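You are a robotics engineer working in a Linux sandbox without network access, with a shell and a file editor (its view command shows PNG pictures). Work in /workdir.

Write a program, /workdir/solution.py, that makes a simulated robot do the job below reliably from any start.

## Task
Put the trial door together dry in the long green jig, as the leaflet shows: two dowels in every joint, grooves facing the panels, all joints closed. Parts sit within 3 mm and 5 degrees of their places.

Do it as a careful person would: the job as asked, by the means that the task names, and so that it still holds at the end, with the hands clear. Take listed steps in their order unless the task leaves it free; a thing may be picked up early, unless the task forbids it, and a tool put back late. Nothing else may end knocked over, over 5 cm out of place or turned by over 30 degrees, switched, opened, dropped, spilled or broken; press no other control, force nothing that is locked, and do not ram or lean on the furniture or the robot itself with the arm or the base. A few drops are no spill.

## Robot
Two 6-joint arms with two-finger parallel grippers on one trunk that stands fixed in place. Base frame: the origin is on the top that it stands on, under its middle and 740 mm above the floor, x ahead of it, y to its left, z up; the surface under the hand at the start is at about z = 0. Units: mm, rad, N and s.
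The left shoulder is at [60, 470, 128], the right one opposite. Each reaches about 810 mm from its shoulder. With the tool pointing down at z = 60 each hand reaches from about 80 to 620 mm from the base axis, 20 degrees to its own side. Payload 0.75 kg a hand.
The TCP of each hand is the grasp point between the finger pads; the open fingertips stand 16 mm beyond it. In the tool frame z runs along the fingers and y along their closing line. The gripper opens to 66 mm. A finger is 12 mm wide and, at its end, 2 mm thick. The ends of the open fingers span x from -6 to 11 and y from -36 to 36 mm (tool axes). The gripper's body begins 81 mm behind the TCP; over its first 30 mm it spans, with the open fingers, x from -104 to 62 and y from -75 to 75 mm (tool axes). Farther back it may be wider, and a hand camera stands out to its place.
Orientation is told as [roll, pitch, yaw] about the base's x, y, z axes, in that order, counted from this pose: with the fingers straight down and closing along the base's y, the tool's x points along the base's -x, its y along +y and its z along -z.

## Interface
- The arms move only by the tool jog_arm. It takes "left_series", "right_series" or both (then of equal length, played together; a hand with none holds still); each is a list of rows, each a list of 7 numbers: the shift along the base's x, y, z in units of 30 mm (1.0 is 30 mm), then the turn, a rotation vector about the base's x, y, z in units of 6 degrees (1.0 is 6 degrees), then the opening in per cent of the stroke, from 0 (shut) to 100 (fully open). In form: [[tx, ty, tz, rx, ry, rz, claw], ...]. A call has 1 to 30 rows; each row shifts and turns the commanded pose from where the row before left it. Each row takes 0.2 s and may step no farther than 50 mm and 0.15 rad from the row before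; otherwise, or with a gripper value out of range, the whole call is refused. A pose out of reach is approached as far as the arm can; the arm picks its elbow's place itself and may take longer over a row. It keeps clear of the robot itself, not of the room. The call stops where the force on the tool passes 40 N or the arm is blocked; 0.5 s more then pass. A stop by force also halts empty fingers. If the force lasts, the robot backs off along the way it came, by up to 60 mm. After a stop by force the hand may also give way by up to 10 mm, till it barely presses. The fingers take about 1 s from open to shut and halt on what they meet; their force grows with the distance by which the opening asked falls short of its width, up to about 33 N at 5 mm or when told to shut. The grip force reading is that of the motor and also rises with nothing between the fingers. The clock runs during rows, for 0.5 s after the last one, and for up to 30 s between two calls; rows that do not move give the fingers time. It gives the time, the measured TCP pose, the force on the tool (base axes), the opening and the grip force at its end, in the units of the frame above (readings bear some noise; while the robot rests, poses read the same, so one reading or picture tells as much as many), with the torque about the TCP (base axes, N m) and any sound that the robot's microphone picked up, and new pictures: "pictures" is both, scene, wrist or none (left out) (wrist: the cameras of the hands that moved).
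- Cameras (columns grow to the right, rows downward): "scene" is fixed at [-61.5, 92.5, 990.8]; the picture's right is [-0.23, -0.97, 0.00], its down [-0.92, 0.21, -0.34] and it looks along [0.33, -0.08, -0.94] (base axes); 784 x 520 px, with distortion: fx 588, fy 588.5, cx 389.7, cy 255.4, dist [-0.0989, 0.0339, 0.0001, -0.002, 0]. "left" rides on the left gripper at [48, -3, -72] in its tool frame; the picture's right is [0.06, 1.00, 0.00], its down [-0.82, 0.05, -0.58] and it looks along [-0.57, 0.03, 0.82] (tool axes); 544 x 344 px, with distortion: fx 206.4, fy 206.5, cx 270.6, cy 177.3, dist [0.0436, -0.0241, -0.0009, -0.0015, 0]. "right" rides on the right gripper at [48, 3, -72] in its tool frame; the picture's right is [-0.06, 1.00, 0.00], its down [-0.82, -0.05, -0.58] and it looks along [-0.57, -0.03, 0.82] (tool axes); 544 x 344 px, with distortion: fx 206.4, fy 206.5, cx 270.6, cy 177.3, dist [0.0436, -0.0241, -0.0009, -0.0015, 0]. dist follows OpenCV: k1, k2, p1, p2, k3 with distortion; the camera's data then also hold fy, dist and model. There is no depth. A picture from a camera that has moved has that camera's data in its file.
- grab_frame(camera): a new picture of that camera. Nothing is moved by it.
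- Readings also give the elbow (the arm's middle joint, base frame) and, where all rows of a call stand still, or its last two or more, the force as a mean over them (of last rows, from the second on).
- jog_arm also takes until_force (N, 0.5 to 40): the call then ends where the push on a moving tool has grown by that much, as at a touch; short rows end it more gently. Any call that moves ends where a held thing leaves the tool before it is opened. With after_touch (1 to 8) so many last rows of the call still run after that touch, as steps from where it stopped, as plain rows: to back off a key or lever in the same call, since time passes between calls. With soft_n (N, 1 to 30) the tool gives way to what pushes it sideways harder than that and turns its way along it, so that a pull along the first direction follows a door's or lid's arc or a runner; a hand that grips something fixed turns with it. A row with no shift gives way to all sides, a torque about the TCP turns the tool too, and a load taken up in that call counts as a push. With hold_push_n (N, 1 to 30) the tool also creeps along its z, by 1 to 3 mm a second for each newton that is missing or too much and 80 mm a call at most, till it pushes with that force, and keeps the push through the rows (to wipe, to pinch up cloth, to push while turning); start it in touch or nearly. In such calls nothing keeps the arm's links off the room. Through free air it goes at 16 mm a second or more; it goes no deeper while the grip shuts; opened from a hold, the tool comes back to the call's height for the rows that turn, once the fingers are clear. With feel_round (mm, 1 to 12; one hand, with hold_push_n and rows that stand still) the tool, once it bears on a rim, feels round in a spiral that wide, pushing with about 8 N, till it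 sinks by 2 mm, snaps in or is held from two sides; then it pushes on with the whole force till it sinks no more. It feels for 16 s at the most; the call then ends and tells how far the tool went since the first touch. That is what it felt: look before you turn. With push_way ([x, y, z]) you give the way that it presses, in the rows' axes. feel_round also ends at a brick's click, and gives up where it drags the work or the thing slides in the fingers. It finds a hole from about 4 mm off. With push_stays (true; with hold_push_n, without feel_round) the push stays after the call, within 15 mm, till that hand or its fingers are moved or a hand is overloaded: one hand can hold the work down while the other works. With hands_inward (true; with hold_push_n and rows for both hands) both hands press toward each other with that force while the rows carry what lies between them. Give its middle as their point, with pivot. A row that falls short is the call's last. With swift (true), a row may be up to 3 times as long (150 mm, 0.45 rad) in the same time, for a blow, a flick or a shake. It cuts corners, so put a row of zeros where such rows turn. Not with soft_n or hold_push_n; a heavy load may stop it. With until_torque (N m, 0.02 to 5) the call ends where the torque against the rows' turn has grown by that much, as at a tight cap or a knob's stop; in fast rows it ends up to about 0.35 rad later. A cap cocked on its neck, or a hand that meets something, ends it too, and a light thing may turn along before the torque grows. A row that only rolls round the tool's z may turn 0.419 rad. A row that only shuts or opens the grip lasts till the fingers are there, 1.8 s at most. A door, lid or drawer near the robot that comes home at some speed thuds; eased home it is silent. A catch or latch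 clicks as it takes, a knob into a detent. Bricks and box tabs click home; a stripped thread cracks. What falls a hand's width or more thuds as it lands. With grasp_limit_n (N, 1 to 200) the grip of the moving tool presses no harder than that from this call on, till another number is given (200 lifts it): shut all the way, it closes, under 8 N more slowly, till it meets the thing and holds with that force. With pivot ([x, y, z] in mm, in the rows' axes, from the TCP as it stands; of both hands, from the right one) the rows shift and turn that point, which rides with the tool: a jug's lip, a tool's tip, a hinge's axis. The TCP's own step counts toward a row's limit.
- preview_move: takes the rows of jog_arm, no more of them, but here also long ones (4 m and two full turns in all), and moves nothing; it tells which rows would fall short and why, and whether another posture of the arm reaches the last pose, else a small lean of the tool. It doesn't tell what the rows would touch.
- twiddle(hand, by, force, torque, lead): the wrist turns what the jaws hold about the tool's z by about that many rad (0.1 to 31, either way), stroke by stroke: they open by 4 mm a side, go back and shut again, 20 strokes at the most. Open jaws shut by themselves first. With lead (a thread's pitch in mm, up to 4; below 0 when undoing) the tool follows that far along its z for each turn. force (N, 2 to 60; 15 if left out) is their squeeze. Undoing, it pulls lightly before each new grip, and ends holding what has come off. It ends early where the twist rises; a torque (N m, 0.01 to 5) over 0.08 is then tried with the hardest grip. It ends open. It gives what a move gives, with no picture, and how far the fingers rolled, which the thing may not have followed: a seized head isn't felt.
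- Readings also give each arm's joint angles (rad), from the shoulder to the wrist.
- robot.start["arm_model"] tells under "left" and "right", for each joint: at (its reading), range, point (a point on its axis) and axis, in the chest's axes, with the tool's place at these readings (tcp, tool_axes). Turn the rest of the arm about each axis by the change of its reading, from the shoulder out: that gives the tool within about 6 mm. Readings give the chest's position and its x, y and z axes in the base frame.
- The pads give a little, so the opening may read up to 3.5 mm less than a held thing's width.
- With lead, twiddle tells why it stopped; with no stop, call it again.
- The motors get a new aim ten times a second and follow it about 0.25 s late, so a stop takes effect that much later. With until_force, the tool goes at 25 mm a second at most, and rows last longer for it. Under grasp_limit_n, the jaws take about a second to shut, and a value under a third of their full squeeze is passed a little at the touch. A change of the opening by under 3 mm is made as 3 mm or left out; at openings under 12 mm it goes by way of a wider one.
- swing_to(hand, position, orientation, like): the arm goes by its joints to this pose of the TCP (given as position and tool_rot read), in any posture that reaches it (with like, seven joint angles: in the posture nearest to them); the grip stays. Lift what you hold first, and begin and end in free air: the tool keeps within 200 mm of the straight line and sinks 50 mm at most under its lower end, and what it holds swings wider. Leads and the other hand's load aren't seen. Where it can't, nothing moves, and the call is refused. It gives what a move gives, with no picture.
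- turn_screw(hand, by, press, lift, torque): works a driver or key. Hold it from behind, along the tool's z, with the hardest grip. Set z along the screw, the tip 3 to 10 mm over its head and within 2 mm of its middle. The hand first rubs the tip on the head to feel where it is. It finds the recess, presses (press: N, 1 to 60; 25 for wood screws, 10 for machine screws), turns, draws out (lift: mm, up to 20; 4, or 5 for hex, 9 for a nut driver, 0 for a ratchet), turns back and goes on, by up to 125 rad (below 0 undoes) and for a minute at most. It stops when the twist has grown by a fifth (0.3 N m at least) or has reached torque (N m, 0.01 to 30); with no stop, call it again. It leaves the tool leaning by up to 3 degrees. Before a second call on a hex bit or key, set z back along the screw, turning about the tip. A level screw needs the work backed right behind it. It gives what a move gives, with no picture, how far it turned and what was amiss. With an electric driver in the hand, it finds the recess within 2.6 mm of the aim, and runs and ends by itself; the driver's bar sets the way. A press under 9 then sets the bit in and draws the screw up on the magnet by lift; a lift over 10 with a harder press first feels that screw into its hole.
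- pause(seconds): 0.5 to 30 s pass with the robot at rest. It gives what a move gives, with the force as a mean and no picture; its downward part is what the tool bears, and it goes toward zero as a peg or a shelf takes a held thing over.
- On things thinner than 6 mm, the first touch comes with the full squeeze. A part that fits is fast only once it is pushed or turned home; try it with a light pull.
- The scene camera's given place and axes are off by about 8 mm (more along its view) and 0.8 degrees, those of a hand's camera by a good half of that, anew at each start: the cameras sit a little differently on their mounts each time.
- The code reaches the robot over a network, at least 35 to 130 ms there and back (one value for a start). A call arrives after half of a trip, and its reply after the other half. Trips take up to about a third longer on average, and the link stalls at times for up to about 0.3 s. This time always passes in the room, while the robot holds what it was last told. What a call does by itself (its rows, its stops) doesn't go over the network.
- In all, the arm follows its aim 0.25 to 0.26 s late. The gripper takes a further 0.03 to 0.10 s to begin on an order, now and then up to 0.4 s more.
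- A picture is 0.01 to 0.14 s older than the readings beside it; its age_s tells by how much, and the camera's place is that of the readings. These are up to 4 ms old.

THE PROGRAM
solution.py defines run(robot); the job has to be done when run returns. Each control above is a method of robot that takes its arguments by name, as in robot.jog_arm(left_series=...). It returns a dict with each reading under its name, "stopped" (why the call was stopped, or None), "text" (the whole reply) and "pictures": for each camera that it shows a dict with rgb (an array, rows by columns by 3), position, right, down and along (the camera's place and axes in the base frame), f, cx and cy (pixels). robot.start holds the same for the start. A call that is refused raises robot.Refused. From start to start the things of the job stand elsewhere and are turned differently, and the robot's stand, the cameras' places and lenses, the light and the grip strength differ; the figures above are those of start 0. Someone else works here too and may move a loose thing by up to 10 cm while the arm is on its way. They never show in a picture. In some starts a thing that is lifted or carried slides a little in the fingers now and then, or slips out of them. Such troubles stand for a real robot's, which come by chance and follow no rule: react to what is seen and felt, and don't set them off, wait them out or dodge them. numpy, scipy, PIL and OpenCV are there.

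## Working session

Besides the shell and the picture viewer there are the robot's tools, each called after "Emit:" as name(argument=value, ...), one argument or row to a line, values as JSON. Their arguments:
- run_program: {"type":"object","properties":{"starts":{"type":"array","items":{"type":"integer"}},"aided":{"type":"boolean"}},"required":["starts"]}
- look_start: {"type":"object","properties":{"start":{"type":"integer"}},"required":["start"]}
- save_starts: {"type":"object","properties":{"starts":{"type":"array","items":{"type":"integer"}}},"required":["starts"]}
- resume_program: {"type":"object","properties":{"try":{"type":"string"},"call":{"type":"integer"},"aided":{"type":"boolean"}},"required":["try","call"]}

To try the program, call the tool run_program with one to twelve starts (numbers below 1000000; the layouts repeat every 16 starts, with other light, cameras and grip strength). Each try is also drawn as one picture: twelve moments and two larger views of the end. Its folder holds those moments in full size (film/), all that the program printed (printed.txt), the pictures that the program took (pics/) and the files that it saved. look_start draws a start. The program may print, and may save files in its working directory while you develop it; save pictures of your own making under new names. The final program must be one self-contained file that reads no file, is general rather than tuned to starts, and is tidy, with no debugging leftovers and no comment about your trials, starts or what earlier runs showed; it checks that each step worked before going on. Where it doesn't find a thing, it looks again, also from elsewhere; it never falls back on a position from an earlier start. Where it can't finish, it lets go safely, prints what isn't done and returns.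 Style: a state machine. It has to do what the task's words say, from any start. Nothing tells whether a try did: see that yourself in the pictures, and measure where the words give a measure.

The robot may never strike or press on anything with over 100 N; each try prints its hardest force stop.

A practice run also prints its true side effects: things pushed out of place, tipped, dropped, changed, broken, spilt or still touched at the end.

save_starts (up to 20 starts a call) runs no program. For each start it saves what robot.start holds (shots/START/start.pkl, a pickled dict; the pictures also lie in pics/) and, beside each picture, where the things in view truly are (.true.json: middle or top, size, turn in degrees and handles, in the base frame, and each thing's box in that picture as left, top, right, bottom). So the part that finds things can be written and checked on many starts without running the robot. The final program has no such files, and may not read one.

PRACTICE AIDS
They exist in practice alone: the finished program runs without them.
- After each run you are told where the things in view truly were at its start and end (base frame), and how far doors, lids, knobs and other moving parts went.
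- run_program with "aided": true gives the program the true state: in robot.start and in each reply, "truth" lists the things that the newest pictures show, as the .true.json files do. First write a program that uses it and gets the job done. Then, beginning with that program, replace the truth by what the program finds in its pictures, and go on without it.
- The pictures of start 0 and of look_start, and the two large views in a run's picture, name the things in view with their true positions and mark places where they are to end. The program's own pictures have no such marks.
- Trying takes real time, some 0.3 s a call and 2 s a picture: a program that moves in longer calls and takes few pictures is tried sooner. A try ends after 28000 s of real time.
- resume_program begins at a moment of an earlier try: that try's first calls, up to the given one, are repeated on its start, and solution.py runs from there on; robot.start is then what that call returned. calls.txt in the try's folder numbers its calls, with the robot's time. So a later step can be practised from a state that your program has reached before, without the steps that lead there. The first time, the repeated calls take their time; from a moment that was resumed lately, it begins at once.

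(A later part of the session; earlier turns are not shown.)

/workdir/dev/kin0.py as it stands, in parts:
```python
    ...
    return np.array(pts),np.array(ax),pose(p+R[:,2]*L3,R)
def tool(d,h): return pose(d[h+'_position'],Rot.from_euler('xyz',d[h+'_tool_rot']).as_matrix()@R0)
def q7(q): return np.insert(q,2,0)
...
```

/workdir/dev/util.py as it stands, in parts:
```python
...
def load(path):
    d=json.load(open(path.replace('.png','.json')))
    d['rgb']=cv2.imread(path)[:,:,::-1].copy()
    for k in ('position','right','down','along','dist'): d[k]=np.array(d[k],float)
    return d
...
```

View /workdir/pics/a.png

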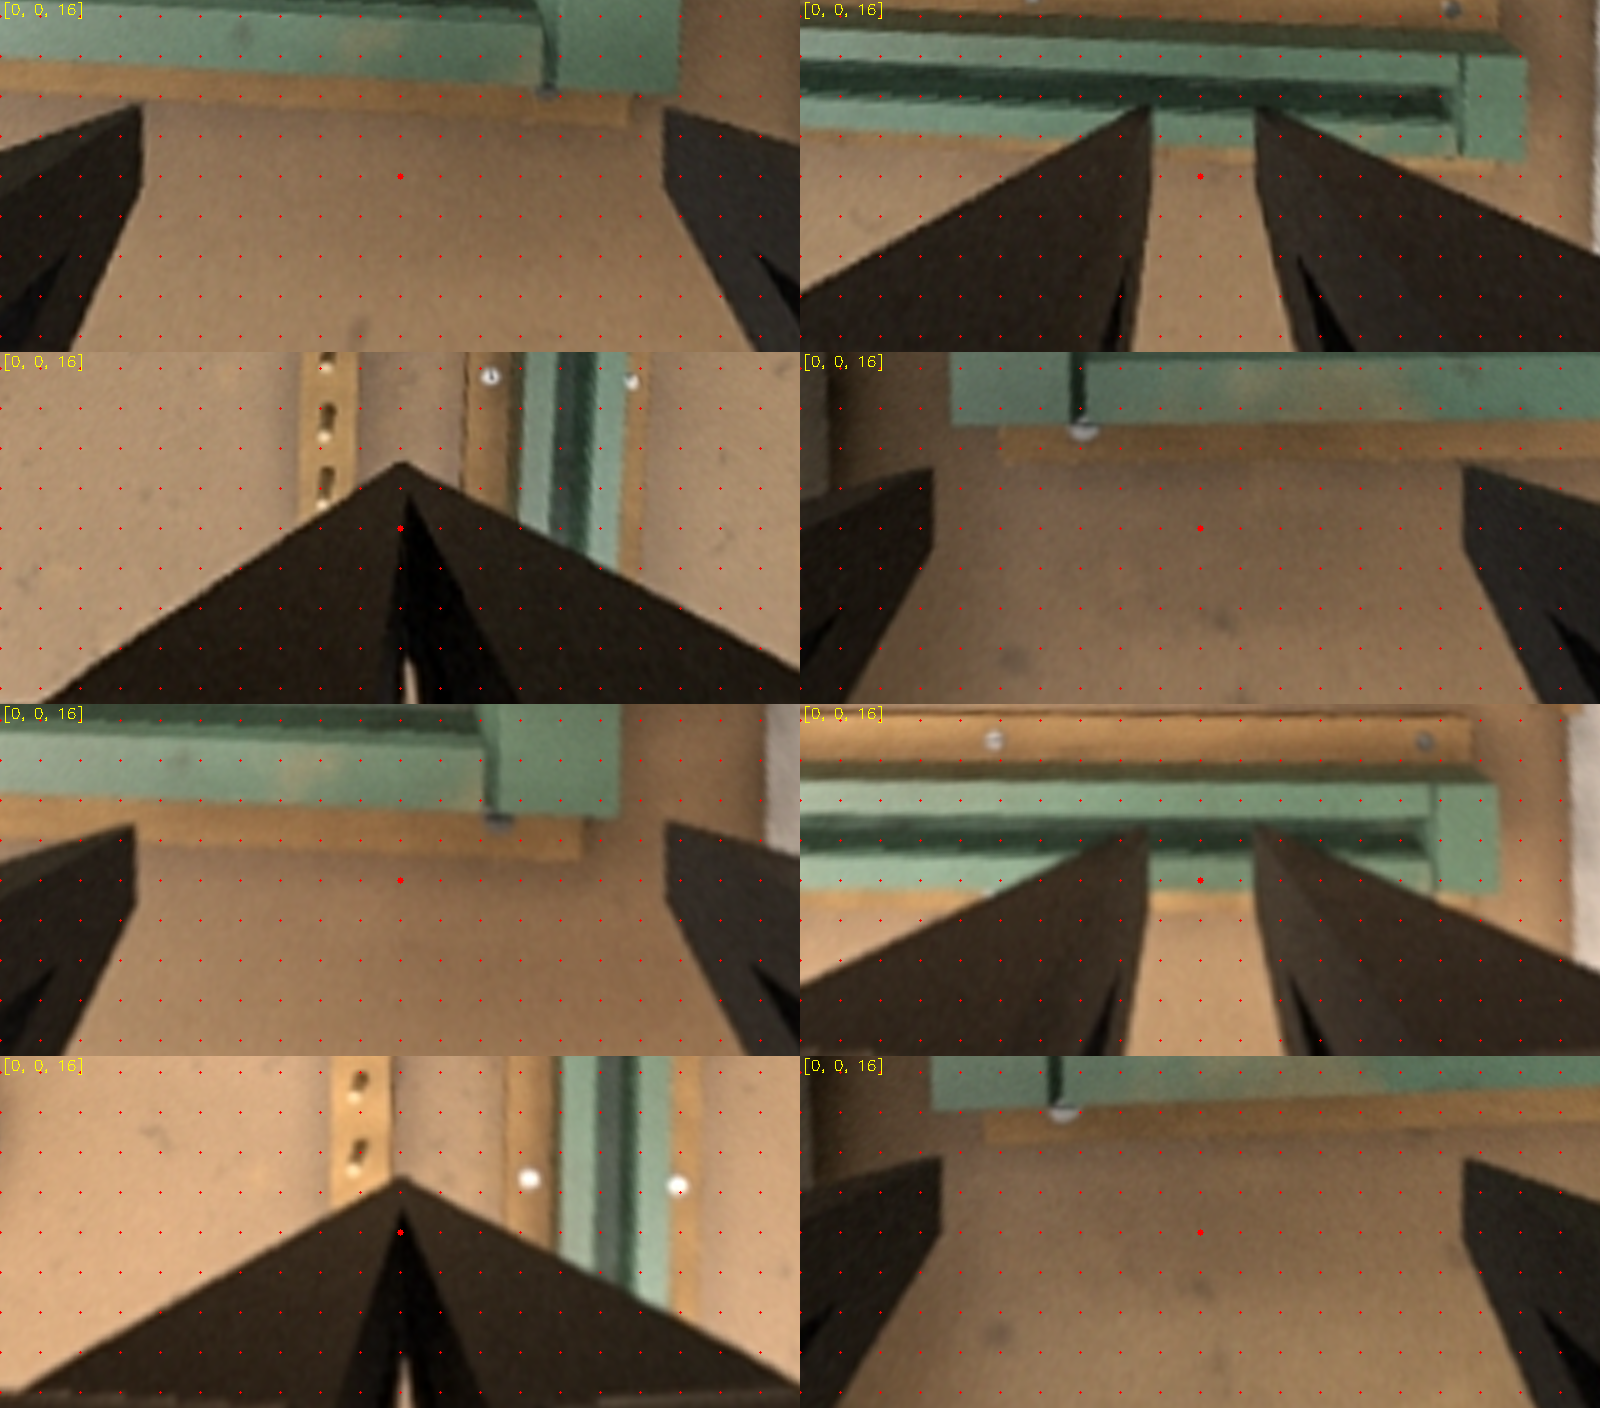

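```bash
mkdir -p /workdir/src; cd /workdir; cat > src/a_core.py <<'E'
"""Dry assembly of the trial door: two rails, three uprights, two panels and twelve dowels.

The shapes of the parts are known; their places are found in pictures.  One Kalman filter holds
the poses of all things together with the errors of the arms' joints and of the cameras' mounts,
and every picture refines it by the edges that it shows.  A state machine works down the leaflet.
Units are mm and rad.  Poses are 4 x 4 matrices in the base frame.
"""
import cv2
import numpy as np
from numpy.linalg import inv, norm
from scipy.spatial.transform import Rotation

# ---------------------------------------------------------------------------------- geometry

X, Y, Z = np.eye(3)
DEG = np.pi / 180


def rot(vector):
    return cv2.Rodrigues(np.asarray(vector, float))[0]


def rotvec(matrix):
    return Rotation.from_matrix(matrix[:3, :3]).as_rotvec()


def pose(position=(0, 0, 0), rotation=np.eye(3)):
    T = np.eye(4)
    T[:3, :3], T[:3, 3] = rotation, position
    return T


def turn(vector, about=(0, 0, 0)):
    return pose(about - rot(vector) @ about, rot(vector))


def apply(T, points):
    return points @ T[:3, :3].T + T[:3, 3]


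def adjoint(T):
    """Takes a small shift and turn from T's own axes into those that T is given in."""
    A = np.kron(np.eye(2), T[:3, :3])
    A[:3, 3:] = np.cross(T[:3, 3], T[:3, :3].T).T
    return A


def difference(goal, now):
    """The shift and the turn, in base axes, that lead from one pose to another."""
    return np.r_[goal[:3, 3] - now[:3, 3], rotvec(goal[:3, :3] @ now[:3, :3].T)]


def blend(start, end, share):
    d = difference(end, start) * share
    return pose(start[:3, 3] + d[:3], rot(d[3:]) @ start[:3, :3])


def unit(v):
    return v / (norm(v, axis=-1, keepdims=True) + 1e-12)


# -------------------------------------------------------------------------------- kinematics

SIDE = {"left": 1, "right": -1}
TOOL_DOWN = np.diag([-1.0, 1.0, -1.0])
UPPER_ARM, FOREARM, HAND = np.array([60.0, 0, 300]), 300.0, 199.7


def shoulder(hand):
    return np.array([60.0, 470 * SIDE[hand], 128])


def forward(hand, q):
    """The tool's pose, and for each of the six joints the twist of its axis (as columns)."""
    roll = -SIDE[hand] * Z
    links = (0 * Z, UPPER_ARM, FOREARM * Z, 0 * Z, 0 * Z, HAND * Z)
    point, R, points, axes = shoulder(hand), np.eye(3), [], []
    for axis, angle, link in zip((roll, Y, Y, roll, Y, roll), q, links):
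        points.append(point)
        axes.append(R @ axis)
        R = R @ rot(axis * angle)
        point = point + R @ link
    return pose(point, R), np.c_[np.cross(points, axes), axes].T


def inverse(hand, T):
    """Joint angles for a tool pose, elbow up; the arm is stretched toward what it cannot reach."""
    sign, upper = -SIDE[hand], norm(UPPER_ARM)
    wrist = T[:3, 3] - HAND * T[:3, 2] - shoulder(hand)
    bend = np.arccos(np.clip((wrist @ wrist - upper**2 - FOREARM**2) / (2 * upper * FOREARM), -1, 1))
    waist = np.arctan2(wrist[1], wrist[0])
    lean = np.arctan2(norm(wrist[:2]), wrist[2])
    lean -= np.arctan2(FOREARM * np.sin(bend), upper + FOREARM * np.cos(bend))
    crank = np.arctan2(UPPER_ARM[0], UPPER_ARM[2])
    R = (rot(Z * waist) @ rot(Y * (lean + bend))).T @ T[:3, :3]
    return np.array([sign * waist, lean - crank, bend + crank, sign * np.arctan2(R[1, 2], R[0, 2]),
                     np.arccos(np.clip(R[2, 2], -1, 1)), sign * np.arctan2(R[2, 1], -R[2, 0])])


E
cat > src/b_shapes.py <<'E'
# ------------------------------------------------------------------------------------ shapes
# A shape's origin is the middle of its underside: x is through the door, y along it and z up.

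THICK, WIDE, GROOVE_DEEP = 12.0, 42.0, 5.0
RAIL_LONG, UPRIGHT_LONG = 346.0, 180.0
PANEL_THICK, PANEL_WIDE, PANEL_HIGH = 5.0, 118.0, 188.0
DOWEL_THICK, DOWEL_LONG = 6.0, 30.0
JOINTS, HOLES = (152.0, 0.0, -152.0), (10.0, -10.0)
JIG_FLOOR, JIG_TOP = 8.3, 35.4
RACK_TOP, RACK_FLOOR, RACK_PITCH = 19.4, 12.5, 28.0

BENCH, WOOD, GREEN, WHITE, GREY, SAGE, HOLE, BEECH, VAGUE = range(9)
COLOURS = np.array([(165, 125, 95), (195, 142, 80), (110, 150, 115), (240, 232, 222), (160, 152, 145),
                    (145, 170, 130), (40, 30, 20), (230, 190, 140), (0, 0, 0)], float)


def box(paint, x, y, z):
    """Each extent is a pair of limits, or one number for a half width about zero."""
    return np.array([np.sort(e) if np.ndim(e) else (-e, e) for e in (x, y, z)], float).T, paint


def hole(y, z):
    return y, z - 0.05, z + 0.05, DOWEL_THICK / 2, HOLE


class Shape:
    """Boxes and upright cylinders (y, bottom, top, radius, paint), with points along their edges."""

    def __init__(self, paint, boxes=(), pegs=()):
        self.paint, self.boxes, self.pegs = paint, list(boxes), list(pegs)
        limits = [b for b, _ in boxes] + [box(0, r, (y - r, y + r), (a, b))[0] for y, a, b, r, _ in pegs]
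        self.limits = np.array([np.min(limits, (0, 1)), np.max(limits, (0, 1))])
        self.size = self.limits[1] - self.limits[0]
        self.corners = np.stack(np.meshgrid(*self.limits.T), -1).reshape(-1, 3)
        points, ways = [], []
        for (low, high), _ in boxes:
            for axis in range(3):
                count = int((high - low)[axis] / 1.5)
                for u, v in ((0, 0), (0, 1), (1, 0), (1, 1)):
                    share = np.c_[(np.arange(count) + 0.5) / max(count, 1), np.full((count, 2), (u, v))]
                    points.append(low + np.roll(share, axis, 1) * (high - low))
                    ways.append(np.tile(np.eye(3)[axis], (count, 1)))
        ring = np.array([rot(Z * a) @ X for a in np.arange(24) * 15 * DEG])
        for y, _, top, radius, colour in pegs:
            if colour == HOLE:
                points.append(ring * radius + (0, y, top))
                ways.append(np.cross(Z, ring))
        self.points = np.vstack(points + [np.zeros((0, 3))])
        self.ways = np.vstack(ways + [np.zeros((0, 3))])

    def edges(self, eye):
        """Points on the edges and their directions; a dowel's outline depends on the eye's place."""
        points, ways = [self.points], [self.ways]
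        for y, bottom, top, radius, colour in self.pegs:
            if colour == HOLE:
                continue
            toward = (eye - y * Y) * (1, 1, 0)
            half = np.arccos(min(radius / norm(toward), 1))
            heights = np.arange(bottom + 1, top - 0.5, 0.7)[:, None]
            for angle in (half, -half):
                points.append(y * Y + rot(Z * angle) @ unit(toward) * radius * 1.001 + heights * Z)
                ways.append(np.tile(Z, (len(heights), 1)))
            ring = np.array([rot(Z * a) @ unit(toward) for a in np.linspace(-1.2, 1.2, 9)])
            for level, sign in ((top, -1), (bottom, 1)):
                points.append(sign * ring * radius + (0, y, level))
                ways.append(np.cross(Z, ring))
        return np.vstack(points), np.vstack(ways)

    def cast(self, eye, rays):
        """For each ray: how far along it the shape is hit, the paint there and the face's axis."""
        slope = 1 / np.where(np.abs(rays) < 1e-9, 1e-9, rays)
        depth, paint, face = np.full(len(rays), np.inf), np.zeros(len(rays), int), np.zeros(len(rays), int)

        def slabs(limits, rows):
            a, b = (limits[0] - eye) * slope[rows], (limits[1] - eye) * slope[rows]
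            return np.minimum(a, b), np.maximum(a, b)

        def enter(near, far, colour):
            first = near.max(1)
            hit = (first < far.min(1)) & (first > 0) & (first < depth[rows])
            depth[rows[hit]], paint[rows[hit]], face[rows[hit]] = first[hit], colour, near.argmax(1)[hit]

        near, far = slabs(self.limits, slice(None))
        rows = np.flatnonzero(np.maximum(near.max(1), 0) < far.min(1))
        if len(rows):
            for limits, colour in self.boxes:
                enter(*slabs(limits, rows), colour)
            for y, bottom, top, radius, colour in self.pegs:
                near, far = slabs(np.array([bottom * Z, top * Z]), rows)
                flat, off = rays[rows, :2], eye[:2] - (0, y)
                a, b = (flat**2).sum(1) + 1e-12, flat @ off
                root = np.sqrt(np.maximum(b * b - a * (off @ off - radius**2), 0))
                near[:, :2], far[:, :2] = ((-b - root) / a)[:, None], ((-b + root) / a)[:, None]
                enter(near, far, colour)
        return depth, paint, face


def rail_shape(groove_up):
    half = RAIL_LONG / 2
    cheeks = [box(WHITE, (3 * s, 6 * s), half, (0, WIDE)) for s in (1, -1)]
    if not groove_up:
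        return Shape(WHITE, cheeks + [box(WHITE, 3, half, (GROOVE_DEEP, WIDE))])
    return Shape(WHITE, cheeks + [box(GREY, 3, half, (0, WIDE - GROOVE_DEEP))],
                 [hole(y + dy, WIDE) for y in JOINTS for dy in HOLES])


def upright_shape(grooves):
    """A muntin has two grooves; a stile has one, on its +y side."""
    half = WIDE / 2
    core = (-half + GROOVE_DEEP * (grooves == 2), half - GROOVE_DEEP)
    cheeks = [box(WHITE, (3 * s, 6 * s), half, (0, UPRIGHT_LONG)) for s in (1, -1)]
    return Shape(WHITE, cheeks + [box(WHITE, 3, core, (0, UPRIGHT_LONG))],
                 [hole(y, UPRIGHT_LONG) for y in HOLES])


JIG = Shape(GREEN, [box(GREEN, 20.2, 200.2, (JIG_FLOOR, JIG_TOP)), box(WOOD, 39.5, 200.2, (0, JIG_FLOOR))]
            + [box(VAGUE, x, y, (JIG_TOP, JIG_TOP + 0.1))
               for x, y in ((8.3, 175), (20, (174, 177.5)), (20, (-174, -177.5)))])
RACK = Shape(WOOD, [box(WOOD, 12, 175.5, (0, RACK_TOP))])
LOWER_RAIL, UPPER_RAIL = rail_shape(True), rail_shape(False)
STILE, MUNTIN = upright_shape(1), upright_shape(2)
PANEL = Shape(SAGE, [box(SAGE, PANEL_THICK / 2, PANEL_WIDE / 2, (0, PANEL_HIGH))])
DOWEL = Shape(BEECH, pegs=[(0, 0.7, DOWEL_LONG - 0.7, DOWEL_THICK / 2, BEECH)])

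# The outline of the finger on the +y side as its camera sees it, from the pad's plane, in tool axes.
FINGER = np.array([(15.5, 14.6, -20), (8.2, 0.7, 16), (8.2, 0, 16), (-2, 0, 16), (-13.2, 3.1, -20)])
FINGERTIP = np.array([3.0, 0, 16])


def finger_outline(sign, opening):
    return (FINGER + Y * opening / 2) * (1, sign, 1)


E
cat > src/c_vision.py <<'E'
# ------------------------------------------------------------------------------------ vision

def tone(rgb):
    """Brightness and two colour contrasts, as logarithms: light and colour cast only shift them."""
    mix = np.float32([[0.2, 1.5, 0], [0.2, -1.5, 1.5], [0.2, 0, -1.5]])
    return np.log(np.asarray(rgb, np.float32) + 12) @ mix


def sample(image, spots):
    """The image's values at a two-dimensional array of pixel places."""
    return cv2.remap(image, spots.astype(np.float32), None, cv2.INTER_LINEAR, borderMode=cv2.BORDER_REPLICATE)


class Picture:
    """A camera's picture, with the posture and the opening of its hand, if it rides on one."""

    def __init__(self, data, hand=None, q=None, opening=None):
        self.rgb, self.hand, self.q, self.opening = np.ascontiguousarray(data["rgb"]), hand, q, opening
        self.focal = np.array([data["f"], data.get("fy", data["f"])])
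        self.centre = np.array([data["cx"], data["cy"]])
        self.dist = np.array(data.get("dist", np.zeros(5)), float)
        axes = np.array([data["right"], data["down"], data["along"]]).T
        self.told = pose(data["position"], Rotation.from_matrix(axes).as_matrix())
        self.sharp = cv2.GaussianBlur(self.rgb.astype(np.float32), (0, 0), 0.6)
        self.tones = {blur: tone(cv2.GaussianBlur(self.sharp, (0, 0), blur)) for blur in (1, 2)}
        self.free = None

    def mask(self, mount=None, margin=4):
        """Marks the pixels that the robot does not cover."""
        if self.hand is None:
            top = self.sharp.max(2)
            robot = ((top < 100) & (np.ptp(self.sharp, axis=2) < 4 + 0.15 * top)).astype(np.uint8)
            robot = cv2.morphologyEx(robot, cv2.MORPH_OPEN, np.ones((5, 5)))
        else:
            robot = np.zeros(self.rgb.shape[:2], np.uint8)
            for sign in (1, -1):
                line = self.pixels(apply(inv(mount), finger_outline(sign, self.opening)))
                base, low = line[0] - (0, 6), line[-1] + 3 * (line[-1] - line[-2])
                outline = [base + (sign * 600, 0), base, *line, low, low + (sign * 600, 0)]
                cv2.fillPoly(robot, [np.int32(np.round(outline))], 1)
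        self.free = cv2.dilate(robot, cv2.getStructuringElement(cv2.MORPH_ELLIPSE, (2 * margin + 1,) * 2)) == 0
        self.free[:2] = self.free[-2:] = self.free[:, :2] = self.free[:, -2:] = False

    def shows(self, spots):
        u, v = np.moveaxis(np.round(spots).astype(int), -1, 0)
        return self.free[np.clip(v, 0, self.free.shape[0] - 1), np.clip(u, 0, self.free.shape[1] - 1)]

    def pixels(self, points):
        """Where points that are given in the camera's axes appear."""
        x, y = np.moveaxis(points[..., :2] / np.maximum(points[..., 2:], 1e-3), -1, 0)
        k1, k2, p1, p2, k3 = self.dist
        r2 = np.minimum(x * x + y * y, 2.9)
        scale = 1 + r2 * (k1 + r2 * (k2 + r2 * k3)) + 2 * np.clip(p1 * y + p2 * x, -0.05, 0.05)
        return np.stack([x * scale + p2 * r2, y * scale + p1 * r2], -1) * self.focal + self.centre

    def rays(self, spots):
        matrix = np.diag([*self.focal, 1.0])
        matrix[:2, 2] = self.centre
        flat = cv2.undistortPointsIter(spots.reshape(-1, 1, 2), matrix, self.dist, None, None, (3, 25, 1e-3))
        return np.c_[flat[:, 0], np.ones(len(flat))]

    def contrast(self, spots, normals, steps, blur):
        """How well edges at these places (one row for each guess) show the expected steps in tone."""
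        reach = normals * (blur + 0.5)
        change = sample(self.tones[blur], spots + reach) - sample(self.tones[blur], spots - reach)
        return np.where(self.shows(spots), np.tanh((change * steps).sum(-1) / 0.25), 0.15).mean(-1)

    def find_edges(self, spots, normals, steps, reach):
        """For each spot: how far along its normal the expected edge lies, and whether there is one."""
        offsets = np.arange(-np.ceil(reach) - 1.5, np.ceil(reach) + 1.6, 0.5)
        line = spots[:, None] + normals[:, None] * offsets[:, None]
        along = normals[:, None, ::-1] * (1, -1)
        profile = sum(sample(self.sharp, line + along * k) for k in (-0.8, 0, 0.8)) / 3
        tones = tone(profile)
        step = ((tones[:, 5:-1] - tones[:, 1:-5]) * steps[:, None]).sum(2)
        slope = norm(profile[:, 3:-1] - profile[:, 1:-3], axis=2)
        before, here, after = slope[:, :-2], slope[:, 1:-1], slope[:, 2:]
        peak = (here >= before) & (here > after) & (here > 5) & (step > 0.04)
        score = peak * np.minimum(step, 0.25) * np.exp(-0.5 * (offsets[3:-3] / reach) ** 2)
        best = np.arange(len(spots)), score.argmax(1)
        fine = (before - after)[best] / np.minimum((before - 2 * here + after)[best], -1e-6)
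        return offsets[3:-3][best[1]] + 0.25 * np.clip(fine, -1, 1), score[best] > 0


class Unknown:
    """Six numbers of the filter's state: a pose, corrected in its own axes, or six joint errors."""

    def __init__(self, value, first):
        self.value, self.rows = value, slice(first, first + 6)

    def corrected(self, change):
        d = change[self.rows]
        return self.value + d if self.value.ndim == 1 else self.value @ pose(d[:3], rot(d[3:]))


class Body:
    """A thing of the job.  Its place is given in the tool's axes while a hand holds it."""

    def __init__(self, name, shape, place):
        self.name, self.shape, self.place = name, shape, place
        self.hand = None
        self.veiled = 0.0  # a holder may hide it up to this height


class World:
    """What is known of the things, of the arms' errors and of the cameras' mounts."""

    OFFSET = np.array([1.2, 1.2, 1.2, 3, 3, 3]) * DEG
    DRIFT = np.array([0.06, 0.06, 0.06, 0.1, 0.1, 0.1]) * DEG
    JITTER = np.array([0.035, 0.035, 0.04, 0.06, 0.06, 0.06]) * DEG

    def __init__(self, scene, mounts, postures):
        self.unknowns, self.cov, self.bodies = [], np.zeros((0, 0)), []
        self.random = np.random.default_rng(0)
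        self.q = dict(postures)
        self.scene = self.unknown(scene, [8, 8, 14] + [DEG] * 3)
        self.mount = {h: self.unknown(mounts[h], [4] * 3 + [0.3 * DEG] * 3) for h in SIDE}
        self.errors = {h: [self.unknown(np.zeros(6), spread) for spread in (self.OFFSET, self.DRIFT, self.JITTER)]
                       for h in SIDE}

    def unknown(self, value, spread):
        self.unknowns.append(Unknown(value, len(self.cov)))
        self.cov = np.pad(self.cov, (0, 6))
        self.cov[-6:, -6:] = np.diag(np.square(spread))
        return self.unknowns[-1]

    def add(self, name, shape, place, spread):
        self.bodies.append(Body(name, shape, self.unknown(place, spread)))
        return self.bodies[-1]

    def state(self):
        return [u.value for u in self.unknowns], self.cov.copy(), dict(self.q)

    def restore(self, state):
        values, cov, q = state
        for unknown, value in zip(self.unknowns, values):
            unknown.value = value
        self.cov, self.q = cov.copy(), dict(q)

    def fade(self, unknown, keep, added):
        self.cov[unknown.rows] *= np.reshape(keep, (-1, 1))
        self.cov[:, unknown.rows] *= keep
        self.cov[unknown.rows, unknown.rows] += added

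    def moved(self, hand, q):
        """Takes a new posture of an arm; its small errors change with the way it has gone."""
        _, drift, jitter = self.errors[hand]
        change = np.abs(q - self.q[hand])
        for error, spread, keep in ((drift, self.DRIFT, np.exp(-norm(change) / 0.5 - change / 0.05)),
                                    (jitter, self.JITTER, np.exp(-change / 0.001))):
            error.value = error.value * keep
            self.fade(error, keep, np.diag(spread**2 * (1 - keep**2)))
        self.q[hand] = q

    def loosen(self, body, spread, about=(0, 0, 0), keep=1.0):
        """Allows that a body has shifted and turned, in its own axes, about a point of it."""
        A = adjoint(pose(about))
        self.fade(body.place, keep, A @ np.diag(np.square(spread)) @ A.T)

    def put(self, body, place, spread, hand=None, about=(0, 0, 0)):
        """Sets a body down at a place, or into a hand."""
        body.hand, body.veiled = hand, 0.0
        body.place.value = inv(self.tool(hand)) @ place if hand else place
        self.loosen(body, spread, about, keep=0.0)

    def joint_error(self, hand):
        return sum(error.value for error in self.errors[hand])

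    def tool(self, hand):
        return forward(hand, self.q[hand] + self.joint_error(hand))[0]

    def place(self, body):
        return self.tool(body.hand) @ body.place.value if body.hand else body.place.value

    def chain(self, hand, unknown):
        """A pose in the base frame, and its twist for a change of each number of the state."""
        A, T = np.zeros((6, len(self.cov))), unknown.value
        if hand:
            tool, axes = forward(hand, self.q[hand] + self.joint_error(hand))
            T = tool @ T
            for error in self.errors[hand]:
                A[:, error.rows] = axes
        A[:, unknown.rows] = adjoint(T)
        return T, A

    def camera(self, picture):
        if picture.hand:
            self.moved(picture.hand, picture.q)
        return self.chain(picture.hand, self.mount.get(picture.hand, self.scene))

    def view(self, picture, body):
        """A body's pose in the camera's axes, and its twist in its own axes for each number of the state."""
        (camera, by_camera), (place, by_place) = self.camera(picture), self.chain(body.hand, body.place)
        return inv(camera) @ place, adjoint(inv(place)) @ (by_place - by_camera)

    def cast(self, eye, rays):
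        """Depth, paint and expected tone of what the rays hit."""
        depth = np.where(rays[:, 2] < -1e-3, (eye[2] + 5) / np.maximum(-rays[:, 2], 1e-3), 1e6)
        paint, light = np.full(len(rays), BENCH), np.ones(len(rays))
        for body in self.bodies:
            T = self.place(body)
            far, colour, face = body.shape.cast(apply(inv(T), eye), rays @ T[:3, :3])
            hit = far < depth
            depth[hit], paint[hit], light[hit] = far[hit], colour[hit], 0.6 + 0.4 * np.abs(T[2, face[hit]])
        return depth, paint, tone(COLOURS[paint] * light[:, None])

    def outline(self, picture, body):
        """The points on a body's edges that should show well, with their normals and steps in tone."""
        camera, view = self.camera(picture)[0], self.view(picture, body)[0]
        points, ways = body.shape.edges(inv(view)[:3, 3])
        seen = apply(view, points)
        spots = picture.pixels(seen)
        along = picture.pixels(apply(view, points + 0.2 * ways)) - spots
        normals = unit(along)[:, ::-1] * (1, -1)
        rows = np.flatnonzero((seen[:, 2] > 20) & (norm(seen[:, :2], axis=1) < 1.5 * seen[:, 2])
                              & picture.shows(spots))
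        rows = rows[self.cast(camera[:3, 3], seen[rows] @ camera[:3, :3].T)[0] > 1 - 0.3 / seen[rows, 2]]
        cells = np.c_[np.round(spots[rows] / (1.5 if body.shape is DOWEL else 2.5)), np.round(ways[rows])]
        rows = rows[np.unique(cells, axis=0, return_index=True)[1]]
        if not len(rows):
            return points[rows], normals[rows], np.zeros((0, 3))
        beside = spots[rows] + normals[rows] * np.array([-2.2, -0.3, 0.3, 2.2])[:, None, None]
        depth, paint, tones = self.cast(camera[:3, 3], picture.rays(beside) @ camera[:3, :3].T)
        tones, paint = tones.reshape(4, -1, 3), paint.reshape(4, -1)
        before, size, after = norm(np.diff(tones, axis=0), axis=2)
        good = (size > 0.12) & (np.maximum(before, after) < 0.6 * size) & (paint != VAGUE).all(0)
        good &= apply(camera, seen[rows])[:, 2] > body.veiled + 3
        return points[rows[good]], normals[rows[good]], unit(tones[2] - tones[1])[good]

    @staticmethod
    def flow(picture, view, points):
        """Where a body's points appear, and how that changes with a twist of the body."""
        spots = picture.pixels(apply(view, points))
        moved = np.stack([points + 0.01 * e for e in np.eye(3)] + [points + np.cross(1e-4 * e, points)
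                                                                   for e in np.eye(3)])
        change = (picture.pixels(apply(view, moved)) - spots) / np.repeat([0.01, 1e-4], 3)[:, None, None]
        return spots, np.moveaxis(change, 0, -1)

    def search(self, picture, spots, flow, normals, steps, cov):
        """The twist, among those that the filter allows, that lays the outline best on the picture."""
        rows = self.random.permutation(len(spots))[:400]
        spots, flow, normals, steps = spots[rows], flow[rows], normals[rows], steps[rows]
        root = np.linalg.cholesky(cov + 1e-14 * np.eye(6))
        flow = np.float32(flow @ root).reshape(-1, 6).T
        guesses = self.random.normal(size=(2500, 6)) * self.random.uniform(0.2, 1.5, (2500, 1))
        for blur in (2, 2, 2, 1, 1, 1):
            moved = np.float32(spots) + (np.float32(guesses) @ flow).reshape(len(guesses), -1, 2)
            score = picture.contrast(moved, np.float32(normals), steps, blur) - 0.004 * (guesses**2).sum(1)
            best = guesses[np.argsort(-score)[:20]]
            scatter = self.random.normal(size=(300, 20)) @ (best - best.mean(0)) / 8
            guesses = np.vstack([best, best[self.random.integers(0, 6, 300)] + scatter])
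        return root @ best[0]

    def observe(self, picture, body, need=0.5):
        """Fits a body to a picture.  Tells the share of its outline that was found, and the outline's size.

        The filter takes the fit only if that share is as large as needed.
        """
        view, A = self.view(picture, body)
        start = [Unknown(u.value, u.rows.start) for u in self.unknowns]
        gain, shift = self.cov @ A.T, np.zeros(6)
        cov = A @ gain
        points, normals, steps = self.outline(picture, body)
        if len(points) < 8:
            return 0.0, 0
        slack = adjoint(pose(points.mean(0))) * np.repeat([0.1, 0.001], 3)
        cov += slack @ slack.T
        spots, flow = self.flow(picture, view, points)
        doubt = np.sqrt(np.percentile(np.einsum("nik,kl,nil->n", flow, cov, flow), 80))

        def settle(twist):
            change = gain @ np.linalg.solve(cov, twist)
            for unknown, was in zip(self.unknowns, start):
                unknown.value = was.corrected(change)

        if doubt > 1.3:
            shift = self.search(picture, spots, flow, normals, steps, cov)
        for reach in (3, 2, 1.5):
            if doubt > 1.3 and reach != 2:
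                settle(shift)
                points, normals, steps = self.outline(picture, body)
                if len(points) < 8:
                    settle(0 * shift)
                    return 0.0, 0
            spots, flow = self.flow(picture, view @ pose(shift[:3], rot(shift[3:])), points)
            offset, found = picture.find_edges(spots, normals, steps, reach)
            J = np.einsum("ni,nik->nk", normals, flow)
            target = offset + J @ shift
            for _ in range(6):
                weight = found / (1 + ((target - J @ shift) / (0.3 * reach)) ** 2) / 0.8**2
                information = J.T @ (J * weight[:, None])
                shift = np.linalg.solve(information + inv(cov), J.T @ (weight * target))
        share = np.mean(found & (np.abs(target - J @ shift) < 0.8))
        settle(shift * (share >= need))
        if share >= need:
            self.cov -= gain @ np.linalg.solve(np.eye(6) + information @ cov, information) @ gain.T
            self.cov = (self.cov + self.cov.T) / 2
        return share, len(points)

    def see_fingers(self, picture):
        """Finds how a camera sits on its hand from the outline of the open fingers."""
        mount, share = self.mount[picture.hand], np.linspace(0.15, 0.85, 12)[:, None]
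        points, ways, signs = [], [], []
        for sign in (1, -1):
            back, ridge, front, rear, low = finger_outline(sign, picture.opening)
            for a, b in (((back + ridge) / 2, ridge), (front, rear), (rear, (rear + low) / 2)):
                points.append(a + share * (b - a))
                ways.append(np.tile(sign * unit(b - a), (len(share), 1)))
        points, ways = np.vstack(points), np.vstack(ways)
        view, A = inv(mount.value), -adjoint(mount.value)
        gain = self.cov[:, mount.rows] @ A.T
        cov = A @ gain[mount.rows] + np.diag(np.repeat([0.1, 0.002], 3) ** 2)
        spots, flow = self.flow(picture, view, points)
        normals = unit(picture.pixels(apply(view, points + ways)) - spots)[:, ::-1] * (-1, 1)
        steps = np.tile(np.float32([1, 0, 0]), (len(points), 1))
        picture.free = np.ones(picture.rgb.shape[:2], bool)
        shift = self.search(picture, spots, flow, normals, steps, cov)
        for reach in (3, 2, 1.5):
            spots, flow = self.flow(picture, view @ pose(shift[:3], rot(shift[3:])), points)
            offset, found = picture.find_edges(spots, normals, steps, reach)
            J = np.einsum("ni,nik->nk", normals, flow)
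            target = offset + J @ shift
            for _ in range(6):
                weight = found / (1 + ((target - J @ shift) / (0.3 * reach)) ** 2) / 0.8**2
                information = J.T @ (J * weight[:, None])
                shift = np.linalg.solve(information + inv(cov), J.T @ (weight * target))
        share = np.mean(found & (np.abs(target - J @ shift) < 0.8))
        if share >= 0.6:
            change = gain @ np.linalg.solve(cov, shift)
            for unknown in self.unknowns:
                unknown.value = unknown.corrected(change)
            self.cov -= gain @ np.linalg.solve(np.eye(6) + information @ cov, information) @ gain.T
        self.debug = (target - J @ shift), found
        return share


E
cat > dev/dbg.py <<'E'
import sys,pickle,glob,time
exec(''.join(open(f).read() for f in sorted(glob.glob('/workdir/src/[a-z]_*.py'))))
np.set_printoptions(precision=2,suppress=True,linewidth=200)
def toolof(d,h): return pose(d[h+'_position'],Rotation.from_euler('xyz',d[h+'_tool_rot']).as_matrix()@TOOL_DOWN)
def picof(d,c):
    return Picture(d['pictures'][c]) if c=='scene' else Picture(d['pictures'][c],c,inverse(c,toolof(d,c)),d[c+'_grip_width'])
def worldof(d):
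    return World(picof(d,'scene').told,{h:inv(toolof(d,h))@picof(d,h).told for h in SIDE},{h:inverse(h,toolof(d,h)) for h in SIDE})
def sheet(ims,c,name='/workdir/pics/a.png'):
    H=max(i.shape[0] for i in ims);W=max(i.shape[1] for i in ims)
    ims=[cv2.copyMakeBorder(i,0,H-i.shape[0],0,W-i.shape[1],0) for i in ims]
    while len(ims)%c: ims.append(ims[0]*0)
    cv2.imwrite(name,np.vstack([np.hstack(ims[i:i+c]) for i in range(0,len(ims),c)])[:,:,::-1])
def overlay(w,p,sc=2,bodies=None):
    im=p.rgb.copy(); im[~p.free]=im[~p.free]//2+np.uint8([0,0,60])
    im=cv2.resize(im,None,fx=sc,fy=sc,interpolation=cv2.INTER_CUBIC)
    for b in bodies or w.bodies:
        P=w.outline(p,b)[0]; q=np.round((p.pixels(apply(w.view(p,b)[0],P))+.5)*sc-.5).astype(int); im[q[:,1],q[:,0]]=(255,0,255)
    return im
E
python3 - <<'E'
exec(open('/workdir/dev/dbg.py').read())
res=[];ims=[]
for S in range(16):
    d=pickle.load(open(f'shots/{S}/start.pkl','rb')); w=worldof(d); o=''
    for h in SIDE:
        assert norm(difference(forward(h,w.q[h])[0],toolof(d,h)))<1e-6
        p=picof(d,h); m0=w.mount[h].value; s=w.see_fingers(p); e=difference(inv(m0)@w.mount[h].value,np.eye(4))
        o+=' %.2f %s %s'%(s,e[:3],e[3:]/DEG); res.append(np.where(w.debug[1],w.debug[0],np.nan))
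        p.mask(w.mount[h].value)
        if S<1: ims.append(overlay(w,p,1))
    print(S,o)
    if S in(0,9):
        L=pickle.load(open(f'runs/005_start{S}/log.pkl','rb'))
        for i in(52,56): p=picof(L[i],'left'); p.mask(w.mount['left'].value); ims.append(overlay(w,p,1))
print(np.nanmedian(res,0).reshape(6,12))
sheet(ims,3)
E
```

```text
0  1.00 [ 1.66  2.52 -6.09] [ 0.01 -0.01  0.28] 1.00 [ 3.78 -0.99  2.86] [-0.01  0.05 -0.07]
1  1.00 [-1.25  6.34 -3.72] [-0.02  0.04 -0.12] 0.97 [ 1.07 -1.59  4.65] [ 0.02  0.02 -0.04]
2  1.00 [-2.68  1.5  -2.93] [ 0.04 -0.01 -0.02] 1.00 [ 2.3   3.67 -1.83] [-0.   -0.01  0.19]
3  0.96 [ 1.09 -2.95 -1.33] [0.05 0.02 0.07] 1.00 [ 0.01  2.7  -6.45] [ 0.04 -0.01  0.07]
4  1.00 [-1.08 -3.29 -1.57] [ 0.09  0.02 -0.1 ] 0.94 [ 2.23  4.16 -2.04] [-0.01  0.    0.17]
5  1.00 [ 2.37  2.9  -3.35] [-0.01  0.05  0.11] 1.00 [6.62 2.03 7.57] [ 0.02 -0.02  0.46]
6  1.00 [3.   6.76 3.93] [-0.07  0.08 -0.21] 1.00 [ 2.78 -2.26 -9.5 ] [ 0.09  0.01 -0.08]
7  1.00 [ 5.87  2.38 -4.77] [ 0.04  0.1  -0.2 ] 1.00 [ 0.31 -0.27 -4.6 ] [ 0.07 -0.04  0.17]
8  1.00 [-0.63 -1.86 -6.75] [ 0.11  0.05 -0.46] 0.96 [-0.83 -3.    1.79] [ 0.07 -0.03  0.13]
9  1.00 [-2.34  0.42 -5.81] [ 0.03  0.01 -0.04] 1.00 [-1.09  0.25  2.45] [ 0.04 -0.04  0.15]
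10  1.00 [ 4.93  0.62 -5.43] [0.01 0.04 0.3 ] 0.99 [2.56 3.4  8.52] [-0.06  0.01  0.09]
11  1.00 [-1.28 -0.52 -1.1 ] [ 0.04 -0.   -0.03] 0.99 [1.88 1.26 1.17] [ 0.05  0.03 -0.2 ]
12  1.00 [ 0.11 -0.39 -5.55] [ 0.04  0.02 -0.14] 1.00 [-0.48 -0.69  3.17] [ 0.02 -0.01 -0.02]Traceback (most recent call last):
  File "<stdin>", line 6, in <module>
AssertionError
```

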